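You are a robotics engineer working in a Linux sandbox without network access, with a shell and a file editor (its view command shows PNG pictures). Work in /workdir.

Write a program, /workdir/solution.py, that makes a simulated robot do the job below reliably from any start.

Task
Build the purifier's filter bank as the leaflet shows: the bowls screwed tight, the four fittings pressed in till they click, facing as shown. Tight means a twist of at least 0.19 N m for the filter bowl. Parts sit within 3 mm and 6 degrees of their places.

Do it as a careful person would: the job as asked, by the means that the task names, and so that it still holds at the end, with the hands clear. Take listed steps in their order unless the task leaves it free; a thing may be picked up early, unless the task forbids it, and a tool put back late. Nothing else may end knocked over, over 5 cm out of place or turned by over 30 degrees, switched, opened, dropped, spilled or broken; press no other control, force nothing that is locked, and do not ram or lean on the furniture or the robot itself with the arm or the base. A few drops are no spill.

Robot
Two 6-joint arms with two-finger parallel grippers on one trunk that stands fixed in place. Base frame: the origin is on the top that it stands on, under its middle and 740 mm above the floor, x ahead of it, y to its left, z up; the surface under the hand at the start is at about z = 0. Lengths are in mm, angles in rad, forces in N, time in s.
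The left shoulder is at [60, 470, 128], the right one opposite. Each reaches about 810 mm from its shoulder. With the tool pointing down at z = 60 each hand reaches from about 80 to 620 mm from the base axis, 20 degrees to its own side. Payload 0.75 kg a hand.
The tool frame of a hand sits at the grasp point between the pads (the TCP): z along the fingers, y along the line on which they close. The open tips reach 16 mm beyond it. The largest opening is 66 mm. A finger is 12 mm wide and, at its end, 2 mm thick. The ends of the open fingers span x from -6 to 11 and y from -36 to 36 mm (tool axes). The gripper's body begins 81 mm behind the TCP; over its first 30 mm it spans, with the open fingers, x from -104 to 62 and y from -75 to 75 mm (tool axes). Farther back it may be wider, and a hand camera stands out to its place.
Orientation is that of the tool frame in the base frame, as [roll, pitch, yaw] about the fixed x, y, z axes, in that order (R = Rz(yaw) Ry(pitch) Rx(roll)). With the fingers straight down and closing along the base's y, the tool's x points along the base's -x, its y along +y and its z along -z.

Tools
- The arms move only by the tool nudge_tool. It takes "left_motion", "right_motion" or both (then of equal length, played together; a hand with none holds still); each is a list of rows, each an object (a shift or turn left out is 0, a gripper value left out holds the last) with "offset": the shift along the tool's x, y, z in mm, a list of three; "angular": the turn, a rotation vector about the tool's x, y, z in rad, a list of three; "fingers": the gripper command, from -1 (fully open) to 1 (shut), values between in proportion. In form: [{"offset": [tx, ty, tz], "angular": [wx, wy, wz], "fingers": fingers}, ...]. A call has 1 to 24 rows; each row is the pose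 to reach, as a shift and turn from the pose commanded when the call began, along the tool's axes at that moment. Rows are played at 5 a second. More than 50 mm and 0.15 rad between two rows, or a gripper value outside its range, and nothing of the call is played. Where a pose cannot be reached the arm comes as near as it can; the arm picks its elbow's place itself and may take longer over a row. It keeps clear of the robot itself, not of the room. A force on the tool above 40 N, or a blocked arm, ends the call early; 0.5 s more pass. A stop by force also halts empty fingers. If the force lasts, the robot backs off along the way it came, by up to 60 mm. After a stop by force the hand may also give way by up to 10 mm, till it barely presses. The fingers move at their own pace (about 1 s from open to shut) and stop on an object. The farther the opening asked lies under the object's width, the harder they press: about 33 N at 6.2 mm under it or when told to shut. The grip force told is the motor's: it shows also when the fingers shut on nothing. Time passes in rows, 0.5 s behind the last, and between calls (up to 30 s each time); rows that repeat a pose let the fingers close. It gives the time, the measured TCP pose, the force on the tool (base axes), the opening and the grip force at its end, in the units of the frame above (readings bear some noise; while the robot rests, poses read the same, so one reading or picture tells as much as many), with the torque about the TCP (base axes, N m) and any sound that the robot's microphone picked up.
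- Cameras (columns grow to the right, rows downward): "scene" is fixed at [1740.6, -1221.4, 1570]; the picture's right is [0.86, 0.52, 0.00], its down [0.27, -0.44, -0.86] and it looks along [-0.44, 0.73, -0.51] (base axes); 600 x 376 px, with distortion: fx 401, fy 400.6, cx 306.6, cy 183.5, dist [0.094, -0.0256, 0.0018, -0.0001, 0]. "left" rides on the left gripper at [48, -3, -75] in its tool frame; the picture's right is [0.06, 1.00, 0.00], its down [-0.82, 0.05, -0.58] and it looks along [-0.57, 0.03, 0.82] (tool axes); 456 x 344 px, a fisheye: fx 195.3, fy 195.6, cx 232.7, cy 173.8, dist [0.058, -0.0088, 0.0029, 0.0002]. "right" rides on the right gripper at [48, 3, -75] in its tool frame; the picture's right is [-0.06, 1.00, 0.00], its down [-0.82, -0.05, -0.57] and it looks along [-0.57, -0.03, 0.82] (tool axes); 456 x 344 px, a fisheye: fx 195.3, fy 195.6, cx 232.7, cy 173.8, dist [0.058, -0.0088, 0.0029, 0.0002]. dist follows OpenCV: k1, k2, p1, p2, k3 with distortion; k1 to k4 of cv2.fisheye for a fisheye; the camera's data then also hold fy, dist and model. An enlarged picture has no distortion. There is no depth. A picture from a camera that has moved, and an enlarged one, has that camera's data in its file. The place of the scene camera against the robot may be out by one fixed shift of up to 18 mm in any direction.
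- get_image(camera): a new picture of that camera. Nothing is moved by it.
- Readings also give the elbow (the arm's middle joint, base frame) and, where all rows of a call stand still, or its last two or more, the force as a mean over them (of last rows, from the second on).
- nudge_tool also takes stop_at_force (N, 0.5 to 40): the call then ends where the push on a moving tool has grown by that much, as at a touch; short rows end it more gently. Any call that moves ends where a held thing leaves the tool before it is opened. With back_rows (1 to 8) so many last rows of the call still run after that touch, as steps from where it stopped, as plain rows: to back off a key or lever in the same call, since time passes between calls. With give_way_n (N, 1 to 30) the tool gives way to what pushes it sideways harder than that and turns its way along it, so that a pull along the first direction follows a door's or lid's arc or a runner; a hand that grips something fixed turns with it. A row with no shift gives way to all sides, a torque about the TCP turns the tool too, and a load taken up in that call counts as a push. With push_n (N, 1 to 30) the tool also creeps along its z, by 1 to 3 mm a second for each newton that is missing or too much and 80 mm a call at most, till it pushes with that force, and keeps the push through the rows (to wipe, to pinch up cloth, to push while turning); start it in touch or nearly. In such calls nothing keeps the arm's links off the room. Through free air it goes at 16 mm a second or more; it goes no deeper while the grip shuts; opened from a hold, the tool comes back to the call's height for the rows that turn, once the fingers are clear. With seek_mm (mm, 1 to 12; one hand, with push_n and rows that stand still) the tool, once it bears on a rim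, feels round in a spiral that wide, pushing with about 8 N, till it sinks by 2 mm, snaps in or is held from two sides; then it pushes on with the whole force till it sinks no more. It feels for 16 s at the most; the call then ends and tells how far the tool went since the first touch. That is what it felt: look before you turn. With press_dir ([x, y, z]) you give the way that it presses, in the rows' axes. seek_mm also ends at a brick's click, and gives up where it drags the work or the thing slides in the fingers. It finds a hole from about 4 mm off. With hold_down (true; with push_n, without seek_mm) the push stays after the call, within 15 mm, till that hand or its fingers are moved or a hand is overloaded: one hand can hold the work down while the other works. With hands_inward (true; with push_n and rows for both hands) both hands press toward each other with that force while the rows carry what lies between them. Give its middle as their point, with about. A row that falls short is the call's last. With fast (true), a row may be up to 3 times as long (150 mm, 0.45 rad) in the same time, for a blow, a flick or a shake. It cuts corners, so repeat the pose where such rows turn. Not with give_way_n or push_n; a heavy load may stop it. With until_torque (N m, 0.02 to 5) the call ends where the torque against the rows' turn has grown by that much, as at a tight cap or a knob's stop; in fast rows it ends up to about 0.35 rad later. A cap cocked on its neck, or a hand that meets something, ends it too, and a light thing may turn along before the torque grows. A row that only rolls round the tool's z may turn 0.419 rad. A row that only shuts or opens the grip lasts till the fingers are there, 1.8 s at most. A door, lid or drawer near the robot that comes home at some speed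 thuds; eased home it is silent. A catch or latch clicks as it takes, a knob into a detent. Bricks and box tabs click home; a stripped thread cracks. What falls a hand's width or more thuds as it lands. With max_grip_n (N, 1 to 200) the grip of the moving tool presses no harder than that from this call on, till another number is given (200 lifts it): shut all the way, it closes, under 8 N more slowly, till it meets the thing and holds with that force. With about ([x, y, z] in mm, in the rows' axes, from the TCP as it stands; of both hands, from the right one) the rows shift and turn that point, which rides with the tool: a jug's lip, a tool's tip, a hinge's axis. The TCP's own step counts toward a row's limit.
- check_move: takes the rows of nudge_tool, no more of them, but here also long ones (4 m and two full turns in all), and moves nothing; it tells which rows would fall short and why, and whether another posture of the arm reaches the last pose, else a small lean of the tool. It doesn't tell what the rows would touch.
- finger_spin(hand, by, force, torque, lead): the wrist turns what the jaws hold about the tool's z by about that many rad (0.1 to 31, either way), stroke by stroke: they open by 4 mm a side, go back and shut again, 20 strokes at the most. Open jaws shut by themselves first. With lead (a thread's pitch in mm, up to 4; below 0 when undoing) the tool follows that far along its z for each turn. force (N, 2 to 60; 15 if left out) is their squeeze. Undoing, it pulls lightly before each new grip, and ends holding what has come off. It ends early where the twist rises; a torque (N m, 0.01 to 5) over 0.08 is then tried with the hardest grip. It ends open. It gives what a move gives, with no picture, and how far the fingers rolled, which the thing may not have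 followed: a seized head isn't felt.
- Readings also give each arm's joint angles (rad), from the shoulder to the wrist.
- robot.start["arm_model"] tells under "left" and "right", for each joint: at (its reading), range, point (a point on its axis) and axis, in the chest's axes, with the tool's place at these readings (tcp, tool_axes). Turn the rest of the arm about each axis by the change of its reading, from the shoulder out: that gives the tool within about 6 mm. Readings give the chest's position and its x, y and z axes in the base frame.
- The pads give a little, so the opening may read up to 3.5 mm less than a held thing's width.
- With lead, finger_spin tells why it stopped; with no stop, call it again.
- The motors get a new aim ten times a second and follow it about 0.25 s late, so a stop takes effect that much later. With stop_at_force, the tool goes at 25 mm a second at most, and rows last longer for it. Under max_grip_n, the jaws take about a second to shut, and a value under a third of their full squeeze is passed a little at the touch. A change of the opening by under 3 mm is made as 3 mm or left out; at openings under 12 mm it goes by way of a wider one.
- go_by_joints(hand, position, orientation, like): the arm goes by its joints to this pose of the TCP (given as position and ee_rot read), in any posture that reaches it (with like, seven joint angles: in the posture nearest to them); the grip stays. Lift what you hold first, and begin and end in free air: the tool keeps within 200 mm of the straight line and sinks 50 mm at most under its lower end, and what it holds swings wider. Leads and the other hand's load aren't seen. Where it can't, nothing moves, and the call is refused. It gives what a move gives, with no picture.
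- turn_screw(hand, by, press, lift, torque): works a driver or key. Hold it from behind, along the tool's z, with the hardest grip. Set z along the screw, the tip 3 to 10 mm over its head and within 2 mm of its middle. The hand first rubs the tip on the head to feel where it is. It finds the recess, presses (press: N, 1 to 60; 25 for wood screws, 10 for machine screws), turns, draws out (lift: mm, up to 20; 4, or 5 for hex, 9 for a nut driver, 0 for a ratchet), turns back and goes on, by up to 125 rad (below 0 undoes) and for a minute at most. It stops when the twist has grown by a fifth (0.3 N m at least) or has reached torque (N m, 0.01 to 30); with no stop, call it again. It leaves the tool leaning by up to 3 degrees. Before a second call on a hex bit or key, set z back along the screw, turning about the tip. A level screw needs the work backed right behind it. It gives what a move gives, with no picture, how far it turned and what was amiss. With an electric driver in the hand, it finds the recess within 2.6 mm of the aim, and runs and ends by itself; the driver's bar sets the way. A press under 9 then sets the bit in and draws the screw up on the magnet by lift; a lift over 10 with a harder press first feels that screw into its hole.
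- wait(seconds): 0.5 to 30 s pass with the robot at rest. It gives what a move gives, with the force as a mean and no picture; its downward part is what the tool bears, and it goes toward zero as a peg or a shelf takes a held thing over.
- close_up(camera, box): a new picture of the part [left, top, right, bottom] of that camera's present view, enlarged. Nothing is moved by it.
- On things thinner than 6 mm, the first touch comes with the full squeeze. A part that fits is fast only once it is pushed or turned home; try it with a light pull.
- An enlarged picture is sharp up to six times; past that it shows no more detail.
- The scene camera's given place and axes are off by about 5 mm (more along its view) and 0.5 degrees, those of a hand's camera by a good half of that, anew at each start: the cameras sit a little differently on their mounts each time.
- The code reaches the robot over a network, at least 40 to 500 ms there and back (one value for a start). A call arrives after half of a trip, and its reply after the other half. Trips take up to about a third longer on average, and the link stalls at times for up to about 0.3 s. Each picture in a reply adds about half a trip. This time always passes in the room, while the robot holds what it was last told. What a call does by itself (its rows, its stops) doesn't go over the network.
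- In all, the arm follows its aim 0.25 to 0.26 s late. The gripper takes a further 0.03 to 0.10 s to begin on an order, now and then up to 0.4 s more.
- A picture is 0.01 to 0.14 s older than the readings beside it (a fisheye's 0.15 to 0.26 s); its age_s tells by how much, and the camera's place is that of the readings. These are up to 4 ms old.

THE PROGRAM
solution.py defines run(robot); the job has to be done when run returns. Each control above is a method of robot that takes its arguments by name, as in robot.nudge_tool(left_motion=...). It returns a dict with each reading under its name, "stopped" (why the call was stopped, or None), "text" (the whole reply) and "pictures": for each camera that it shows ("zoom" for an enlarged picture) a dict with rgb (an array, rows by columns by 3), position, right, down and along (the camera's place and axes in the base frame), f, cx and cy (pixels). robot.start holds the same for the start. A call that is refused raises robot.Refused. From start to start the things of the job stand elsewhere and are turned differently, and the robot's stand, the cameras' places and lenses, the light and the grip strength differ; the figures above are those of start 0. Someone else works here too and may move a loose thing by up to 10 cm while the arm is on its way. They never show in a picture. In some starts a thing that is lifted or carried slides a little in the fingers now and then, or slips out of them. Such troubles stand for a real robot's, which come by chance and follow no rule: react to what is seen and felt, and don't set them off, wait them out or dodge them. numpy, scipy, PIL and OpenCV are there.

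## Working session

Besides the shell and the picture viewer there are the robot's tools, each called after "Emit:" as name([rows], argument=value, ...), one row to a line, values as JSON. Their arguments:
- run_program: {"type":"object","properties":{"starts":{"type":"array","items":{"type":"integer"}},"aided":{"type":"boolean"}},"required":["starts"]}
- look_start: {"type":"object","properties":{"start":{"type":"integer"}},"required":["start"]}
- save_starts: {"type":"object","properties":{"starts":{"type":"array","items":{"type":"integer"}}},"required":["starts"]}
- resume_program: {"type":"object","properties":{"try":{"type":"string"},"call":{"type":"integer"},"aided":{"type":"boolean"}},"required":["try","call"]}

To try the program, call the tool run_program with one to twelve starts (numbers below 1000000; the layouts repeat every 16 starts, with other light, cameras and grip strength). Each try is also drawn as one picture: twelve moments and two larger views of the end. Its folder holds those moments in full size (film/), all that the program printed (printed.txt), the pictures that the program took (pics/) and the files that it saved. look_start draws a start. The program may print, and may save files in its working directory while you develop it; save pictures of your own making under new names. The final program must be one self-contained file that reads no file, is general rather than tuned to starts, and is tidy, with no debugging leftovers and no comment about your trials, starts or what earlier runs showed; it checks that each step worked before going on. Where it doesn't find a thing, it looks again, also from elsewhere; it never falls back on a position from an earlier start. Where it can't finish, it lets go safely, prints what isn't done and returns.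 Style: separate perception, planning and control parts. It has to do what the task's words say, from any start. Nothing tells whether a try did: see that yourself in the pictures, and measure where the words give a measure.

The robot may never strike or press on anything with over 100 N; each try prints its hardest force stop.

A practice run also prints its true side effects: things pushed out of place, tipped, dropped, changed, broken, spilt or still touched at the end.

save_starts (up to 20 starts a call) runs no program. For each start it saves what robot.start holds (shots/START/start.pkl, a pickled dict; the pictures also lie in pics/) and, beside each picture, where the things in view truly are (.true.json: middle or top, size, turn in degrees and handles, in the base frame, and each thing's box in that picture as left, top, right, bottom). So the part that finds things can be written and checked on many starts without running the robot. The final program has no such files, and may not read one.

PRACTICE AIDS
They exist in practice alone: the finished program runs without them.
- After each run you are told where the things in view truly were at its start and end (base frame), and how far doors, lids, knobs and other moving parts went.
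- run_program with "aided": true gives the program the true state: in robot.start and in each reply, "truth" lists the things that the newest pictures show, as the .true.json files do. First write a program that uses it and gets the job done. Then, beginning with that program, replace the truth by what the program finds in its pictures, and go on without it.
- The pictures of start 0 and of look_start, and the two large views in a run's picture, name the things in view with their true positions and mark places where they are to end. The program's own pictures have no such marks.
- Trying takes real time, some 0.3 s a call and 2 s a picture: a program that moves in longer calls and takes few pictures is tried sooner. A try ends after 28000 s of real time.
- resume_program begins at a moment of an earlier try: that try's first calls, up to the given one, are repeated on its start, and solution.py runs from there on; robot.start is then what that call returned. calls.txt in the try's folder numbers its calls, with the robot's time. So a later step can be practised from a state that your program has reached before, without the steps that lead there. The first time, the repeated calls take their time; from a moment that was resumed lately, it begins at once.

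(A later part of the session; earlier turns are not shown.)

```bash
cd /workdir && ls -la . src dev && wc -l src/*.py
```

```text
.:
total 132
drwxr-xr-x 10 agent agent  4096 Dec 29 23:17 .
drwxr-xr-x 22 root  root   4096 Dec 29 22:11 ..
drwxr-xr-x  2 agent agent  4096 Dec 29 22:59 __pycache__
-rw-r--r--  1 agent agent   473 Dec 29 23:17 build.py
drwxr-xr-x  3 agent agent  4096 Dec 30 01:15 dev
-rw-r--r--  1 agent agent   372 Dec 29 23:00 mos.py
drwxr-xr-x  2 agent agent  4096 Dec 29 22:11 pics
drwxr-xr-x 28 agent agent  4096 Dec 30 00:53 runs
drwxr-xr-x 18 agent agent  4096 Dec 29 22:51 shots
-rw-r--r--  1 agent agent 69957 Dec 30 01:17 solution.py
drwxr-xr-x  2 agent agent  4096 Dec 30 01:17 src
drwxr-xr-x  3 agent agent  4096 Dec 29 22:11 start0
-rw-r--r--  1 agent agent  1419 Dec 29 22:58 tools.py
drwxr-xr-x  2 agent agent  4096 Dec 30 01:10 view

dev:
total 328
drwxr-xr-x  3 agent agent  4096 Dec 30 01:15 .
drwxr-xr-x 10 agent agent  4096 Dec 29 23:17 ..
drwxr-xr-x  2 agent agent  4096 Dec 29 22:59 __pycache__
-rw-r--r--  1 agent agent  3310 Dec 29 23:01 ba.py
-rw-r--r--  1 agent agent  4055 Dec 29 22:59 base.py
-rw-r--r--  1 agent agent  1676 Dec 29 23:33 c1.py
-rw-r--r--  1 agent agent  4365 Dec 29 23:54 c2.py
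-rw-r--r--  1 agent agent  1676 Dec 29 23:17 e1.py
-rw-r--r--  1 agent agent  3445 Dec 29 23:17 e2.py
-rw-r--r--  1 agent agent  3892 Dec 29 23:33 e3.py
-rw-r--r--  1 agent agent  1069 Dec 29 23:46 e4.py
-rw-r--r--  1 agent agent  9681 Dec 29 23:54 e5.py
-rw-r--r--  1 agent agent 11987 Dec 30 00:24 e6.py
-rw-r--r--  1 agent agent  3433 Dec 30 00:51 e7.py
-rw-r--r--  1 agent agent 69957 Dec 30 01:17 lib.py
-rw-r--r--  1 agent agent  1547 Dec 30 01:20 o1.txt
-rw-r--r--  1 agent agent  1652 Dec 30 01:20 o2.txt
-rw-r--r--  1 agent agent  1724 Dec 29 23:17 recorder.py
-rw-r--r--  1 agent agent  3505 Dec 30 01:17 sf.py
-rw-r--r--  1 agent agent   721 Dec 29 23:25 showv.py
-rw-r--r--  1 agent agent   925 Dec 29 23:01 t1.py
-rw-r--r--  1 agent agent  2138 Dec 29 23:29 t10.py
-rw-r--r--  1 agent agent  1415 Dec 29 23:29 t11.py
-rw-r--r--  1 agent agent  1187 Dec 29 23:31 t12.py
-rw-r--r--  1 agent agent  1278 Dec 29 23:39 t13.py
-rw-r--r--  1 agent agent  2221 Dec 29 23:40 t14.py
-rw-r--r--  1 agent agent   673 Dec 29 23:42 t15.py
-rw-r--r--  1 agent agent  1296 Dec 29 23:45 t16.py
-rw-r--r--  1 agent agent  1182 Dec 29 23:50 t17.py
-rw-r--r--  1 agent agent   601 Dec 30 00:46 t18.py
-rw-r--r--  1 agent agent  1355 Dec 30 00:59 t19.py
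-rw-r--r--  1 agent agent   781 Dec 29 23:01 t2.py
-rw-r--r--  1 agent agent  1373 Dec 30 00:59 t20.py
-rw-r--r--  1 agent agent   699 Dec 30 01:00 t21.py
-rw-r--r--  1 agent agent  2245 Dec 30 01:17 t22.py
-rw-r--r--  1 agent agent   453 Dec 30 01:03 t23.py
-rw-r--r--  1 agent agent  1276 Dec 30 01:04 t24.py
-rw-r--r--  1 agent agent   791 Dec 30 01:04 t25.py
-rw-r--r--  1 agent agent   568 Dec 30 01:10 t26.py
-rw-r--r--  1 agent agent   782 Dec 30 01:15 t27.py
-rw-r--r--  1 agent agent  3359 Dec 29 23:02 t3.py
-rw-r--r--  1 agent agent  1125 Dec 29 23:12 t4.py
-rw-r--r--  1 agent agent   862 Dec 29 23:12 t5.py
-rw-r--r--  1 agent agent  2607 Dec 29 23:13 t6.py
-rw-r--r--  1 agent agent  1463 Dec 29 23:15 t7.py
-rw-r--r--  1 agent agent  1183 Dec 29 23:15 t8.py
-rw-r--r--  1 agent agent  1629 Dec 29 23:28 t9.py
-rw-r--r--  1 agent agent  3020 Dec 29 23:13 vis0.py
-rw-r--r--  1 agent agent  3749 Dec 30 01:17 world0.pkl
-rw-r--r--  1 agent agent  3749 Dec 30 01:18 world1.pkl
-rw-r--r--  1 agent agent  3749 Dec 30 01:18 world11.pkl
-rw-r--r--  1 agent agent  3749 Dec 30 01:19 world13.pkl
-rw-r--r--  1 agent agent  3749 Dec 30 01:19 world14.pkl
-rw-r--r--  1 agent agent  3749 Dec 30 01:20 world15.pkl
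-rw-r--r--  1 agent agent  3749 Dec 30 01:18 world2.pkl
-rw-r--r--  1 agent agent  3749 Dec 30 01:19 world3.pkl
-rw-r--r--  1 agent agent  3749 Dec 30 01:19 world5.pkl
-rw-r--r--  1 agent agent  3749 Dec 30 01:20 world6.pkl
-rw-r--r--  1 agent agent  3749 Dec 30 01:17 world7.pkl
-rw-r--r--  1 agent agent  3749 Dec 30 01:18 world9.pkl

src:
total 92
drwxr-xr-x  2 agent agent  4096 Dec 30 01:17 .
drwxr-xr-x 10 agent agent  4096 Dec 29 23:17 ..
-rw-r--r--  1 agent agent   602 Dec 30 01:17 00_head.py
-rw-r--r--  1 agent agent  4562 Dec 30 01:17 10_geometry.py
-rw-r--r--  1 agent agent  6794 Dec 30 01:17 20_shapes.py
-rw-r--r--  1 agent agent  3455 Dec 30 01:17 22_hand.py
-rw-r--r--  1 agent agent  8083 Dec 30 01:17 24_things.py
-rw-r--r--  1 agent agent 10618 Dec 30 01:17 30_vision.py
-rw-r--r--  1 agent agent  9082 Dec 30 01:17 35_search.py
-rw-r--r--  1 agent agent  3112 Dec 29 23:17 40_calibration.py
-rw-r--r--  1 agent agent  7555 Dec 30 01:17 50_control.py
-rw-r--r--  1 agent agent 16076 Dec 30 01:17 60_planning.py
   17 src/00_head.py
  136 src/10_geometry.py
  150 src/20_shapes.py
   76 src/22_hand.py
  172 src/24_things.py
  210 src/30_vision.py
  189 src/35_search.py
   76 src/40_calibration.py
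  166 src/50_control.py
  325 src/60_planning.py
 1517 total
```

```bash
cd /workdir && cat src/00_head.py src/10_geometry.py src/20_shapes.py src/22_hand.py
```

```text
"""Builds the purifier's filter bank with two soft, roughly calibrated arms.

The file has five parts: geometry, models of the things, perception, control and
planning, followed by the job itself. Lengths are in mm, angles in rad.
"""
from dataclasses import dataclass, field
from functools import cached_property, lru_cache
from itertools import product, takewhile

import cv2
import numpy as np
from scipy.ndimage import gaussian_filter1d, maximum_filter
from scipy.optimize import least_squares
from scipy.spatial import ConvexHull
from scipy.spatial.transform import Rotation

cv2.setNumThreads(1)
# ======================================================================================
# Geometry
# ======================================================================================

X, Y, Z = np.eye(3)
DEG = np.pi / 180


def turn(vector):
    """The rotation matrix of a rotation vector."""
    return cv2.Rodrigues(np.asarray(vector, float))[0]


def turn_vector(matrix):
    return Rotation.from_matrix(matrix).as_rotvec()


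def unit(v):
    return v / (np.linalg.norm(v, axis=-1, keepdims=True) + 1e-12)


def wrap(angle):
    return (angle + np.pi) % (2 * np.pi) - np.pi


def bearing(v):
    return float(np.arctan2(v[1], v[0]))


def turn_between(a, b):
    """The shortest rotation that takes the unit vector a to b."""
    axis = np.cross(a, b)
    return turn(unit(axis) * np.arctan2(np.linalg.norm(axis), a @ b))


def twist_length(twist):
    return max(np.linalg.norm(twist[:3]), 290 * np.linalg.norm(twist[3:]))


class Pose:
    """A place p and axes R (as columns)."""

    def __init__(self, p=(0, 0, 0), R=np.eye(3)):
        self.p, self.R = np.array(p, float), np.array(R, float)

    def __matmul__(self, other):
        return Pose(self.at(other.p), self.R @ other.R)

    def at(self, points):
        return np.asarray(points, float) @ self.R.T + self.p

    def local(self, points):
        return (np.asarray(points, float) - self.p) @ self.R

    def inverse(self):
        return Pose(-self.R.T @ self.p, self.R.T)

    def shifted(self, step):
        return Pose(self.p + step, self.R)

    def twisted(self, twist):
        """Shifted by twist[:3] and turned about its own origin by twist[3:]."""
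        return Pose(self.p + twist[:3], turn(twist[3:]) @ self.R)

    def twist_to(self, other):
        return np.r_[other.p - self.p, turn_vector(other.R @ self.R.T)]

    def turned_about(self, point, vector):
        R = turn(vector)
        return Pose(point + R @ (self.p - point), R @ self.R)

    @property
    def axis(self):
        return self.R[:, 2]

    @property
    def yaw(self):
        return bearing(self.R[:, 0])


def upright(p, yaw=0.0):
    return Pose(p, turn(Z * yaw))


def tool_axes(heading, lean):
    """Tool axes with level jaws, the fingers leaning from straight down toward a heading."""
    return turn(Z * heading) @ turn(Y * (np.pi - lean))


class Kinematics:
    """One arm: waist, shoulder, elbow, forearm roll, wrist pitch and wrist roll."""

    UPPER = np.array([60.0, 0.0, 300.0])
    FORE = 300.0
    HAND = 199.7
    LOW = np.array([-3.05, -1.81, 0.22, -3.05, -1.83, -3.05])
    HIGH = np.array([3.05, 1.22, 3.10, 3.05, 2.19, 3.05])

    def __init__(self, shoulder):
        self.shoulder = np.array(shoulder, float)

    def chain(self, q):
        """The tool's pose, and each joint's axis with a point on it."""
        waist = turn(Z * q[0])
        upper = waist @ turn(Y * q[1])
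        fore = upper @ turn(Y * q[2])
        rolled = fore @ turn(Z * q[3])
        pitched = rolled @ turn(Y * q[4])
        elbow = self.shoulder + upper @ self.UPPER
        wrist = elbow + fore[:, 2] * self.FORE
        tool = Pose(wrist + pitched[:, 2] * self.HAND, pitched @ turn(Z * q[5]))
        axes = np.array([Z, waist[:, 1], waist[:, 1], fore[:, 2], rolled[:, 1], pitched[:, 2]])
        return tool, axes, np.array([self.shoulder, self.shoulder, elbow, wrist, wrist, wrist])

    def forward(self, q):
        return self.chain(q)[0]

    def jacobian(self, q, point):
        _, axes, points = self.chain(q)
        return np.vstack([np.cross(axes, point - points).T, axes.T])

    def stretch(self, tool):
        """How far the wrist is from the shoulder."""
        return float(np.linalg.norm(tool.p - self.HAND * tool.axis - self.shoulder))

    def inverse(self, tool):
        """Joint angles with the elbow up and the wrist unflipped; the arm is stretched
        out toward a pose that lies too far off."""
        wrist = tool.p - self.HAND * tool.axis - self.shoulder
        upper, crank = np.linalg.norm(self.UPPER), np.arctan2(self.UPPER[0], self.UPPER[2])
        cosine = (wrist @ wrist - upper ** 2 - self.FORE ** 2) / (2 * upper * self.FORE)
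        bend = np.arccos(np.clip(cosine, -1, 1))
        lift = np.arctan2(self.FORE * np.sin(bend), upper + self.FORE * np.cos(bend))
        q = [bearing(wrist), np.arctan2(np.hypot(*wrist[:2]), wrist[2]) - lift - crank, bend + crank]
        M = (turn(Z * q[0]) @ turn(Y * (q[1] + q[2]))).T @ tool.R
        return np.array(q + [bearing(M[:, 2]), np.arccos(np.clip(M[2, 2], -1, 1)), np.arctan2(M[2, 1], -M[2, 0])])
# ======================================================================================
# Models of the things
# ======================================================================================


def across(axis):
    """Two unit vectors at right angles to an axis and to each other."""
    first = unit(np.cross(axis, X if abs(axis[0]) < 0.8 else Y))
    return first, np.cross(axis, first)


def circle(middle, axis, radius, count):
    angles = np.linspace(0, 2 * np.pi, count, endpoint=False)
    return middle + radius * np.c_[np.cos(angles), np.sin(angles)] @ across(axis)


@dataclass
class Shape:
    """A thing in its own frame: the edges to look for, the cylinders that hide what lies behind
    them, and the further convex pieces that take up room."""

    rims: list = field(default_factory=list)     # (middle, axis, radius)
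    walls: list = field(default_factory=list)    # (one end, other end, radius)
    lines: list = field(default_factory=list)    # (one end, other end)
    solids: list = field(default_factory=list)   # (one end, other end, radius)
    blocks: list = field(default_factory=list)   # the corners of a convex piece
    spots: list = field(default_factory=list)    # points that show its colour, if no solids do
    grain: list = field(default_factory=list)    # points among ribs that run along z
    spacing: float = 5.0

    def rim(self, z, radius, xy=(0, 0)):
        self.rims.append((np.array([*xy, z], float), Z, radius))
        return self

    def wall(self, low, high, radius, xy=(0, 0)):
        self.walls.append((np.array([*xy, low], float), np.array([*xy, high], float), radius))
        return self

    def solid(self, low, high, radius, xy=(0, 0)):
        self.solids.append((np.array([*xy, low], float), np.array([*xy, high], float), radius))
        return self

    def drum(self, a, b, radius):
        """A solid cylinder with its outline, along any axis."""
        a, b = np.array(a, float), np.array(b, float)
        axis = unit(b - a)
        self.rims += [(a, axis, radius), (b, axis, radius)]
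        self.walls.append((a, b, radius))
        self.solids.append((a + 0.3 * axis, b - 0.3 * axis, radius - 0.1))
        return self

    def block(self, x, y, z):
        self.blocks.append(np.array(list(product(x, y, z)), float))
        return self

    def pillar(self, low, high, radius, xy=(0, 0)):
        self.blocks.append(np.vstack([circle((*xy, z), Z, radius / np.cos(np.pi / 12), 12) for z in (low, high)]))
        return self

    def line(self, a, b):
        self.lines.append((np.array(a, float), np.array(b, float)))
        return self

    def hulls(self, grown):
        """For each convex piece, points that span it."""
        return [np.vstack([circle(end, unit(b - a), radius + grown, 16) for end in
                           (a - grown * unit(b - a), b + grown * unit(b - a))])
                for a, b, radius in self.solids] + self.blocks

    @cached_property
    def paint(self):
        """Points that show the thing's colour from any side."""
        return np.vstack(self.spots or [circle(a + (b - a) * share, unit(b - a), 0.8 * radius, 6) for a, b, radius
                                        in self.solids if radius > 6.5 for share in (0.3, 0.65, 0.95)])

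    @cached_property
    def faces(self):
        """For each block, the planes that bound it."""
        return [np.unique(ConvexHull(block).equations.round(5), axis=0) for block in self.blocks]

    @cached_property
    def skin(self):
        """Points all over the thing."""
        rings = [circle(a + (b - a) * share, unit(b - a), radius, 10) for a, b, radius in self.solids
                 for share in np.linspace(0, 1, int(np.linalg.norm(b - a) / 25) + 2)]
        return np.vstack(rings + self.blocks)

    def edges(self, eye, spacing):
        """Points on the edges as seen from an eye, with the edges' directions."""
        points, tangents = [], []

        def add_line(a, b):
            count = max(2, int(np.linalg.norm(b - a) / spacing))
            points.append(a + np.outer((np.arange(count) + 0.5) / count, b - a))
            tangents.append(np.tile(unit(b - a), (count, 1)))

        for middle, axis, radius in self.rims:
            u, v = across(axis)
            angles = np.linspace(0, 2 * np.pi, max(16, int(2 * np.pi * radius / spacing)), endpoint=False)
            cos, sin = np.cos(angles)[:, None], np.sin(angles)[:, None]
            points.append(middle + radius * (cos * u + sin * v))
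            tangents.append(cos * v - sin * u)
        for a, b, radius in self.walls:
            axis = unit(b - a)
            toward = (eye - a) - axis * ((eye - a) @ axis)
            ratio = radius / (np.linalg.norm(toward) + 1e-9)
            if ratio < 1:
                side = np.cross(axis, unit(toward)) * np.sqrt(1 - ratio ** 2)
                for sign in (-1, 1):
                    out = radius * (unit(toward) * ratio + sign * side)
                    add_line(a + out, b + out)
        for a, b in self.lines:
            add_line(a, b)
        return np.vstack(points), np.vstack(tangents)

    def hides(self, points, eye, margin):
        """Which points lie behind the thing's solids, each grown by a margin."""
        hidden = np.zeros(len(points), bool)
        for a, b, radius in self.solids:
            axis, length = unit(b - a), np.linalg.norm(b - a)
            start, step = points - a, eye - points
            height, climb = start @ axis, step @ axis + 1e-9
            start, step = start - np.outer(height, axis), step - np.outer(climb, axis)
            ends = np.array([-margin - height, length + margin - height]) / climb
            first, last = np.maximum(ends.min(0), 0), np.minimum(ends.max(0), 1)
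            nearest = np.clip(-(start * step).sum(1) / ((step * step).sum(1) + 1e-9), first, last)
            gap = np.linalg.norm(start + nearest[:, None] * step, axis=1)
            hidden |= (first < last) & (gap < radius + margin)
        return hidden


@dataclass(eq=False)
class Body:
    """A shape at a pose. The columns of spread are the twists by which it may be off."""

    shape: Shape
    pose: Pose
    spread: np.ndarray = field(default_factory=lambda: np.zeros((6, 0)))


def spread_about(frame, origin, *sigmas):
    """The spread of a body at an origin, with errors along and about another frame's axes."""
    shifts = [np.r_[axis, 0, 0, 0] for axis in frame.R.T]
    turns = [np.r_[np.cross(axis, origin - frame.p), axis] for axis in frame.R.T]
    return np.array(shifts + turns).T * sigmas


def uncertain(shape, pose, *sigmas, frame=None):
    """A body that may be off along and about the axes of a frame, by default upright at its origin."""
    return Body(shape, pose, spread_about(frame or Pose(pose.p), pose.p, *sigmas))
# --------------------------------------------------------------------------------------
# The hand, in the tool's frame
# --------------------------------------------------------------------------------------

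FULL_OPENING = 66.0
# Sections of a finger: z, least and greatest x, and its inner and outer face beyond the opening.
FINGER = np.array([[15.5, -2.5, 7.5, 0.0, 2.0], [0.0, -9.0, 12.0, 1.3, 9.5], [-35.0, -24.0, 21.0, 4.3, 25.0],
                   [-50.0, -29.0, 30.0, 5.6, 29.0], [-60.0, -24.0, 26.0, 6.5, 29.0], [-75.0, -19.0, 22.0, 6.5, 29.0]])
TIP_X, TIP_Z, TIP_HALF_WIDTH = 2.5, 15.5, 5.0
# Boxes round the rail, its plate, the two cameras and the wrist: the spans of x, y and z.
HAND_BOXES = [((-18, 18), (-75, 75), (-102, -75)), ((-32, 30), (-45, 45), (-104, -94)),
              ((37, 61), (-11, 11), (-94, -73)), ((-112, -58), (-22, 22), (-140, -96)),
              ((-38, 28), (-30, 30), (-200, -104))]


def finger_section(z, opening, side, grown=0.0, count=2):
    low, high, inner, outer = (np.interp(-z, -FINGER[:, 0], column) for column in FINGER.T[1:])
    return np.array([[x, side * (opening / 2 + y), z] for x in np.linspace(low - grown, high + grown, count)
                     for y in (inner - grown, outer + grown)])


def finger_pieces(opening, grown=0.0):
    return [np.vstack([finger_section(z + grown, opening, side, grown) for z in pair])
            for side in (-1, 1) for pair in zip(FINGER[:-1, 0], FINGER[1:, 0])]


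def box_points(spans, step):
    """Points on the faces of a box."""
    axes = [np.linspace(low, high, int((high - low) / step) + 2) for low, high in spans]
    grid = np.array(list(product(*axes)))
    return grid[((grid == grid.min(0)) | (grid == grid.max(0))).any(1)]


@lru_cache(None)
def hand_shape(opening):
    shape = Shape(blocks=finger_pieces(opening))
    for spans in HAND_BOXES:
        shape.block(*spans)
    return shape


@lru_cache(None)
def hand_points(opening):
    """Points on the hand, each with the room that it needs round it."""
    fingers = np.vstack([finger_section(z, opening, side, count=3 if z > -15 else 4)
                         for z in (15.5, 8, 0, -10, -20, -35, -50, -62) for side in (-1, 1)])
    body = np.vstack([box_points(spans, 17 if spans[2][0] > -150 else 34) for spans in HAND_BOXES])
    points = np.vstack([fingers, body])
    return points, np.interp(-points[:, 2], [-12, 0, 70], [0, 0.7, 4])


@dataclass(eq=False)
class Grasp:
    """The tool's pose in a part's frame, the part's width between the jaws, and how poor a
    choice it is."""

    tool: Pose
    width: float
    cost: float

    def spun(self, angle):
        return Grasp(upright((0, 0, 0), angle) @ self.tool, self.width, self.cost)


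def grasps(point, width, headings, leans, pad=3.0, above=-99.0, cost=0.0):
    """Grasps with level jaws that hold a point of a part at z = pad of the tool, or nearer to the
    tips where these have to stay above some height of the part. Angles are in degrees."""
    found = []
    for heading, lean in product(headings, leans):
        R, depth = tool_axes(heading * DEG, lean * DEG), pad
        if abs(lean) < 80:
            free = point[2] - above - TIP_HALF_WIDTH * abs(np.sin(lean * DEG))
            depth = max(pad, TIP_Z - free / np.cos(lean * DEG))
        awkward = ((abs(lean) - 15) / 40) ** 2 + 0.7 * (lean < 0)
        found.append(Grasp(Pose(point - R @ [TIP_X, 0, depth], R), width, cost + awkward))
    return found
```

```bash
cd /workdir && cat src/24_things.py src/30_vision.py
```

```text
# --------------------------------------------------------------------------------------
# The head, the leaflet and the parts
# --------------------------------------------------------------------------------------

# The head's frame has its origin on the table, x toward the ports and y from IN to OUT.
SOCKETS = [(-17.0, y) for y in (-82.0, 0.0, 82.0)]
PORTS = [(46.1, y) for y in (-123.0, -41.0, 41.0, 123.0)]
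DECK, COLLAR_TOP, PEG_TOP, PORT_TOP, TUBE_TOP, CAP_TOP = 24.0, 40.0, 47.0, 38.2, 121.0, 126.0
WALL_X, WALL_TOP = -66.5, 47.0
TRAY_TOP, TRAY_RIM, HOLDER_FLOOR = 4.0, 13.0, 6.0


def head_shape():
    shape = Shape(spots=[(x, y, DECK) for x in (20, 55) for y in (-82, 0, 82)])
    shape.line((62.5, -135, DECK), (62.5, 135, DECK))
    shape.block((-66, 66), (-150, 150), (0, DECK)).block((WALL_X - 2, WALL_X + 2), (-150, 150), (0, WALL_TOP))
    for xy in SOCKETS:
        shape.rim(COLLAR_TOP, 32.8, xy).rim(COLLAR_TOP, 27.55, xy).pillar(DECK, COLLAR_TOP, 32.8, xy)
        shape.rim(PEG_TOP, 3.75, xy).wall(38, 44, 5.54, xy).solid(DECK, PEG_TOP - 1.5, 5.5, xy)
    for xy in PORTS:
        shape.rim(PORT_TOP, 4.87, xy).rim(PORT_TOP, 10.35, xy).solid(DECK, PORT_TOP, 10.35, xy)
    return shape


def leaflet_shape():
    """A board that leans back from its front edge, which is the frame's y axis, over a flat base."""
    board = np.array([[0, -210, 1], [0, 210, 1], [-133, 210, 269], [-133, -210, 269]], float)
    back = np.array([[-193, -210, 1], [-193, 210, 1]], float)
    shape = Shape(blocks=[np.vstack([board, back])], spots=list(0.93 * board + 0.07 * board.mean(0)), spacing=14.0)
    for a, b in zip([*board, *back], [*np.roll(board, 1, axis=0), *board[:2]]):
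        shape.line(a, b)
    return shape


def sleeve(height, radius, bore, chamfer):
    """A hollow cylinder whose bore is chamfered at both ends."""
    shape = Shape().wall(1, height - 1, radius).solid(chamfer + 0.3, height - chamfer - 0.3, radius - 0.1)
    return shape.rim(0.5, radius).rim(height - 0.5, radius).rim(chamfer, bore).rim(height - chamfer, bore)


def bowl_shape():
    shape = Shape().rim(0, 25.6).wall(1, 15, 25.6).rim(15, 29).rim(19, 29).wall(72, 107, 26.1)
    shape.grain = [point for z in (27, 40, 53, 66) for point in circle(Z * z, Z, 22, 7)]
    return shape.rim(108, 26.1).rim(112, 22.2).solid(1, 107, 25.4).pillar(0, 111, 26)


def stem():
    return Shape(spacing=3.0).drum((0, 0, 1), (0, 0, 12), 4.4)


def elbow_shape():
    """An elbow whose branch points along x."""
    shape = stem().drum((0, 0, 12.7), (0, 0, 36), 8.0).rim(38, 6.0).drum((21.4, 0, 29), (23.1, 0, 29), 6.05)
    root, end = np.array([[4.0, 0, 29], [20.5, 0, 29]])
    shape.rims += [(end, X, 7.5), (end + 2.6 * X, X, 2.9)]
    shape.walls.append((root, end, 7.5))
    shape.solids.append((root, end - 0.3 * X, 7.4))
    return shape


def gauge_shape():
    """A gauge whose dial faces along x."""
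    shape = stem().drum((-6.7, 0, 42), (8.3, 0, 42), 19.0).solid(12, 24, 6.4)
    shape.rims.append((np.array([-8.8, 0, 42]), X, 17.05))
    return shape


@dataclass(eq=False)
class Kind:
    """A kind of thing. A part's frame has its origin at the middle of its foot, z up."""

    name: str
    shape: Shape
    colour: str
    height: float = 0.0
    radius: float = 100.0
    grasps: list = ()
    entries: tuple = ()      # the heights at which its foot passes onto or into something
    home: float = 0.0        # the height of its foot in its seat
    pushes: tuple = ()       # the forces in N with which it is pressed home, in turn
    facing: float = None     # the yaw that it has in its seat, unless it is round
    clicks: bool = False
    reversible: bool = False

    @property
    def middle(self):
        return Z * self.height / 2

    @property
    def spins(self):
        """The turns about its axis that leave it the same."""
        return np.arange(-180, 180, 10) * DEG if self.facing is None else np.zeros(1)


STEEP, SLANTED = (5, 15, 25, 33, 40), (5, 15, 25, 35, 45, 55, 65)


def long_grasps(height, width, top, lying_pad):
    """Grasps near the top of a long part, and across its middle for when it lies."""
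    return (grasps((0, 0, top), width, [0], SLANTED, 4.0) + grasps((0, 0, top), width, [0], (-25, -45), 4.0)
            + grasps((0, 0, 0.45 * height), width, [0], (-90, 90, -105, 105), lying_pad, cost=-3.0))


def cartridge(name, colour):
    return Kind(f"{name} cartridge", sleeve(79, 19, 9.75, 1.55), colour, 79, 19, long_grasps(79, 38, 64, 2.0),
                (TUBE_TOP,), 34.0, (3, 9), reversible=True)


def fitting(name, shape, colour, height, radius, ways, facing):
    return Kind(name, shape, colour, height, radius, ways, (PORT_TOP,), 26.0, (12, 19, 26, 32), facing, clicks=True)


ELBOW_GRASPS = (grasps((1, 0, 29), 16, (0, 180), (-25, -10) + SLANTED, 6.0, 16.5)
                + grasps((-1, 0, 25), 16, [0], (45, 55, 62), 9.0, 16.5, 0.3)
                + grasps((-1, 0, 25), 16, [180], (-40, -50), 9.0, 16.5, 0.3)
                + grasps((14, 0, 29), 15, [180], SLANTED, 9.0, cost=1.0))
GAUGE_GRASPS = (grasps((0, 0, 45), 17, (-90, 90), (-25, -10) + SLANTED, 6.0)
                + grasps((0, 0, 53), 17, (-90, 90), STEEP, 8.0, cost=0.2)
                + grasps((0, 12, 39), 17, [-90], (45, 55, 65), 10.0, cost=0.3)
                + grasps((0, 0, 42), 38, (0, 180), (-25, -10) + SLANTED, 8.0, cost=0.3))

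HEAD = Kind("filter head", head_shape(), "white")
LEAFLET = Kind("leaflet", leaflet_shape(), "white")
HOLDER = Shape().drum((0, 0, -2), (0, 0, 12.3), 9.0)
TUBE = Kind("core tube", sleeve(96, 8.9, 5.85, 0.8), "grey", 96, 9, long_grasps(96, 18, 80, 9.0),
            (PEG_TOP,), 25.0, (3, 9), reversible=True)
SEAL = Kind("rubber seal", sleeve(9.3, 16, 9.6, 1.35), "red", 9.3, 16, grasps((0, 0, 6.5), 32, [0], STEEP, above=1.5),
            (TUBE_TOP,), 25.0, reversible=True)
SEDIMENT, CARBON, MINERAL = cartridge("sediment", "white"), cartridge("carbon", "black"), cartridge("mineral", "blue")
CAP = Kind("end cap", Shape().drum((0, 0, 0.3), (0, 0, 12.75), 17).rim(14, 15.8), "green", 14, 17,
           grasps((0, 0, 8.5), 34, [0], STEEP, above=2.2), (TUBE_TOP,), 112.0, (6, 13, 20))
BOWL = Kind("filter bowl", bowl_shape(), "clear", 112, 26, long_grasps(112, 53, 96, 2.0), (CAP_TOP, COLLAR_TOP), 25.0)
INLET = fitting("blue inlet elbow", elbow_shape(), "blue", 38, 8, ELBOW_GRASPS, -np.pi / 2)
OUTLET = fitting("yellow outlet elbow", elbow_shape(), "yellow", 38, 8, ELBOW_GRASPS, np.pi / 2)
GAUGE = fitting("pressure gauge", gauge_shape(), "black", 61, 8.5, GAUGE_GRASPS, 0.0)
STOPPER = fitting("red stopper", stem().drum((0, 0, 12), (0, 0, 28.7), 9.0).rim(30, 7.8), "red", 30, 9,
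                  grasps((0, 0, 24), 18, [0], SLANTED[:-1], above=16.5), None)

# The leaflet's steps. Within a step the seat that is farthest from the parts' tray comes first.
STEPS = ([(TUBE, xy) for xy in SOCKETS] + [(SEAL, xy) for xy in SOCKETS]
         + list(zip((MINERAL, CARBON, SEDIMENT), SOCKETS[::-1]))
         + [(CAP, xy) for xy in SOCKETS[::-1]] + [(BOWL, xy) for xy in SOCKETS[::-1]]
         + [(INLET, PORTS[0]), (OUTLET, PORTS[3]), (GAUGE, PORTS[1]), (STOPPER, PORTS[2])])


@dataclass(eq=False)
class Part:
    """One part. Its pose is in the base frame while it is loose, in the head's while it is on
    its seat, and None while it is held or not found."""

    kind: Kind
    pose: Pose = None
    seat: tuple = None


class World:
    """Where everything is believed to be."""

    def __init__(self):
        self.head, self.leaflet, self.holders = None, None, []
        self.parts = [Part(kind) for kind, _ in STEPS]

    def pose_of(self, part):
        return self.head @ part.pose if part.seat else part.pose

    def part_bodies(self, but=None):
        parts = [Body(p.kind.shape, self.pose_of(p)) for p in self.parts if p.pose and p is not but]
        return parts + [Body(HOLDER, pose) for pose in self.holders]

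    def bodies(self, but=None):
        fixtures = [Body(kind.shape, pose) for kind, pose in ((HEAD, self.head), (LEAFLET, self.leaflet)) if pose]
        return fixtures + self.part_bodies(but)
# ======================================================================================
# Perception: pictures and the fitting of edges
# ======================================================================================


def camera_pose(picture):
    axes = np.array([picture["right"], picture["down"], picture["along"]], float).T
    return Pose(picture["position"], Rotation.from_matrix(axes).as_matrix())


def lens_pixels(picture, pose, points):
    """Where points appear in a camera's own, distorted picture."""
    x, y, z = pose.local(points).T
    k = picture["dist"]
    if picture["model"] == "fisheye":
        radius = np.hypot(x, y) + 1e-9
        angle = np.arctan2(radius, z)
        scale = angle * (1 + sum(k[i] * angle ** (2 * i + 2) for i in range(4))) / radius
    else:
        square = (x * x + y * y) / z ** 2
        scale = (1 + k[0] * square + k[1] * square ** 2) / z
    return np.c_[picture["cx"] + picture["f"] * x * scale, picture["cy"] + picture["fy"] * y * scale]


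class View:
    """An undistorted picture and the camera's pose as well as it is known."""

    def __init__(self, picture, pose):
        self.rgb = picture["rgb"].astype(np.float32)
        self.f, self.centre = picture["f"], np.array([picture["cx"], picture["cy"]])
        self.pose = pose
        self.clear = np.ones(self.rgb.shape[:2], np.uint8)

    def pixels(self, points):
        local = self.pose.local(points)
        return self.centre + self.f * local[..., :2] / np.maximum(local[..., 2:], 1e-3)

    def rays(self, pixels):
        flat = (np.asarray(pixels, float) - self.centre) / self.f
        return unit(flat @ self.pose.R[:, :2].T + self.pose.axis)

    def on_level(self, pixels, z):
        rays = self.rays(pixels)
        return self.pose.p + rays * (z - self.pose.p[2]) / rays[..., 2:]

    def sample(self, image, pixels):
        """An image's values at a two-dimensional array of pixels."""
        grid = np.clip(pixels, -1e4, 1e4).astype(np.float32)
        return cv2.remap(image, grid[..., 0], grid[..., 1], cv2.INTER_LINEAR, borderMode=cv2.BORDER_REPLICATE)

    def shows(self, pixels):
        """Which pixels lie in the picture and are not covered by the robot's own hand."""
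        height, width = self.clear.shape
        u, v = np.moveaxis(np.clip(np.round(pixels), -1, 1e4).astype(int), -1, 0)
        inside = (u >= 3) & (u < width - 3) & (v >= 3) & (v < height - 3)
        return inside & (self.clear[np.clip(v, 0, height - 1), np.clip(u, 0, width - 1)] > 0)

    def cover(self, corners, mask):
        """Clears a mask within the outline of a convex thing."""
        depth = self.pose.local(corners)[:, 2] - 15
        front, back = depth > 0, depth <= 0
        if front.any():
            share = depth[front, None] / (depth[front, None] - depth[back])
            cuts = corners[front, None] + share[..., None] * (corners[back] - corners[front, None])
            pixels = self.pixels(np.vstack([corners[front], cuts.reshape(-1, 3)]))
            cv2.fillConvexPoly(mask, cv2.convexHull(np.clip(pixels, -3e4, 3e4).astype(np.int32)), 0)


def visible_edges(view, body, others, spacing=8.0):
    """A body's edge points in view, some pixels apart, with their directions."""
    eye = view.pose.p
    step = spacing * np.linalg.norm(body.pose.p - eye) / view.f
    points, tangents = body.shape.edges(body.pose.local(eye), step)
    keep = ~body.shape.hides(points, body.pose.local(eye), -0.25)
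    points, tangents = body.pose.at(points[keep]), tangents[keep] @ body.pose.R.T
    keep = view.shows(view.pixels(points))
    for other in others:
        if other is not body:
            keep &= ~other.shape.hides(other.pose.local(points), other.pose.local(eye), 0.6)
    return points[keep], tangents[keep]


def edge_normals(view, points, tangents):
    along = unit(view.pixels(points + 0.05 * tangents) - view.pixels(points))
    return np.c_[along[:, 1], -along[:, 0]]


def nearest_edges(view, pixels, normals, reach):
    """For each pixel: how far along its normal the likeliest edge lies, and if one does."""
    steps = np.arange(-reach - 3, reach + 4)
    line = pixels[:, None] + steps[None, :, None] * normals[:, None]
    sideways = normals[:, None, ::-1] * [-1, 1]
    profile = np.mean([view.sample(view.rgb, line + k * sideways) for k in range(-2, 3)], axis=0)
    slope = np.linalg.norm(gaussian_filter1d(profile, 1.0, axis=1, order=1), axis=2) / np.sqrt(3)
    before, middle, after = slope[:, :-2], slope[:, 1:-1], slope[:, 2:]
    peak = (middle > before) & (middle >= after) & (middle > 1.8) & (np.abs(steps[1:-1]) <= reach)
    score = peak * np.sqrt(middle) * np.exp(-2.0 * (steps[1:-1] / reach) ** 2)
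    best = (np.arange(len(pixels)), score.argmax(1))
    fraction = 0.5 * (before[best] - after[best]) / (before[best] - 2 * middle[best] + after[best] - 1e-9)
    return steps[1:-1][best[1]] + np.clip(fraction, -1, 1), score[best] > 0


@dataclass
class Fit:
    """How well a body's edges were found: their number in view, the share that was met, the
    squared distance gone in units of the spread, and the information that they give on the pose."""

    count: int = 0
    share: float = 0.0
    surprise: float = 0.0
    information: np.ndarray = field(default_factory=lambda: np.zeros((6, 6)))


def fit_body(view, body, others=(), reaches=(10, 6, 4, 3), prior=None):
    """Moves a body, within its spread about a prior pose, till its edges lie on the picture's."""
    prior = prior or body.pose
    weights = np.linalg.lstsq(body.spread, prior.twist_to(body.pose), rcond=None)[0]
    fit = Fit()
    for reach in reaches:
        points, tangents = visible_edges(view, body, others)
        if len(points) < 8:
            return Fit()
        normals = edge_normals(view, points, tangents)
        offsets, found = nearest_edges(view, view.pixels(points), normals, reach)
        local = view.pose.local(points)
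        slope = np.c_[normals, -(normals * local[:, :2]).sum(1) / local[:, 2]] * view.f / local[:, 2:]
        slope = slope @ view.pose.R.T
        jacobian = np.c_[slope, np.cross(points - body.pose.p, slope)]
        design, change = jacobian @ body.spread, np.zeros(len(weights))
        for scale in np.geomspace(reach / 2, max(0.5, reach / 8), 6):
            trust = found / (1 + ((offsets - design @ change) / scale) ** 2) / 1.5 ** 2
            normal = design.T @ (trust[:, None] * design) + np.eye(len(weights))
            change = np.linalg.solve(normal, design.T @ (trust * offsets) - weights)
        weights = weights + change
        body.pose = prior.twisted(body.spread @ weights)
        met = found & (np.abs(offsets - design @ change) < np.clip(0.2 * view.f / local[:, 2], 1.0, 1.6))
        fit = Fit(len(points), float(met.mean()), weights @ weights, jacobian.T @ (trust[:, None] * jacobian))
    return fit


# --------------------------------------------------------------------------------------
# Finding the head
# --------------------------------------------------------------------------------------

HEAD_AREA = np.array([[240, -330], [760, 330]])


def plan_view(view, area, z, step=1.0):
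    """The picture laid flat on a level plane (rows along x), and where it shows that plane."""
    x, y = np.meshgrid(*(np.arange(low, high, step) for low, high in area.T), indexing="ij")
    pixels = view.pixels(np.stack([x, y, np.full(x.shape, z)], axis=-1))
    return view.sample(cv2.GaussianBlur(view.rgb, (0, 0), 0.8), pixels), view.shows(pixels)


def ring_response(slopes, radius, width):
    """For each cell: how much brighter it gets outward across a ring round that cell."""
    half = int(radius + 3 * width + 1)
    x, y = np.mgrid[-half:half + 1, -half:half + 1]
    distance = np.hypot(x, y) + 1e-6
    ring = np.exp(-0.5 * ((distance - radius) / width) ** 2)
    ring /= ring.sum() * distance
    return sum(cv2.filter2D(slope, -1, (ring * d).astype(np.float32)) for slope, d in zip(slopes, (x, y)))


def head_marks(view):
    """The middles of the collars and ports in the head's frame, and their pixels."""
    flat, shown = plan_view(view, HEAD_AREA, COLLAR_TOP - 1)
    slopes = np.gradient(cv2.GaussianBlur(np.log(flat.min(2) + 30), (0, 0), 1))
    slopes = [slope * shown / (np.hypot(*slopes) + 0.015) for slope in slopes]
    white = cv2.blur(((flat.min(2) > 0.7 * flat.max(2)) & (flat.min(2) > 70)).astype(np.float32), (15, 15))
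    scales = (0.92, 1.0, 1.08)
    collars = white * np.max([ring_response(slopes, 26.5 * s, 1.3) - 0.5 * ring_response(slopes, 34 * s, 1.3)
                              for s in scales], axis=0)
    holes = white * np.clip(ring_response(slopes, 5, 1), 0, 1)
    marks = np.array([(*xy, COLLAR_TOP) for xy in SOCKETS] + [(*xy, PORT_TOP) for xy in PORTS])
    maps = [collars] * 3 + [holes] * 4
    slack = [np.pad(maximum_filter(m, 13), 160) for m in (collars, holes)]
    rows, columns = collars.shape
    best = (-1.0, None)
    for yaw in np.arange(-40, 41, 2) * DEG:
        for scale in scales:
            cells = np.round(scale * marks @ turn(Z * yaw).T)[:, :2].astype(int) + 160
            total = sum(slack[i >= 3][x:x + rows:2, y:y + columns:2] for i, (x, y) in enumerate(cells))
            if total.max() > best[0]:
                best = (total.max(), cells - 160 + 2 * np.array(np.unravel_index(total.argmax(), total.shape)))
    found = []
    for mark, response, cell in zip(marks, maps, best[1]):
        corner = np.maximum(cell - 6, 0)
        patch = response[corner[0]:corner[0] + 13, corner[1]:corner[1] + 13]
        if patch.size and patch.max() > 0.3:
            xy = HEAD_AREA[0] + corner + np.unravel_index(patch.argmax(), patch.shape)
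            found.append((mark, view.pixels(np.r_[xy, COLLAR_TOP - 1])))
    return found


def find_head(view, others=()):
    """Searches a picture for the head. Gives its body and the fit, or None."""
    found = head_marks(view)
    if len(found) < 5:
        return None
    marks, pixels = (np.array(part) for part in zip(*found))
    flat = view.on_level(pixels, COLLAR_TOP - 1)
    a, b = ((p - p.mean(0))[:, :2] @ [1, 1j] for p in (marks, flat))
    axes = turn(Z * np.angle((b * a.conj()).sum()))
    guess = Pose((flat.mean(0) - axes @ marks.mean(0)) * [1, 1, 0], axes)
    sigmas = np.array([20, 20, 15, 0.08, 0.08, 0.08])
    solved = least_squares(lambda w: np.r_[(view.pixels(guess.twisted(w * sigmas).at(marks)) - pixels).ravel(), 2 * w],
                           np.zeros(6), loss="soft_l1", f_scale=2)
    body = Body(HEAD.shape, guess.twisted(solved.x * sigmas), np.diag(sigmas / 2))
    return body, fit_body(view, body, others, (8, 6, 4, 3, 3))
```

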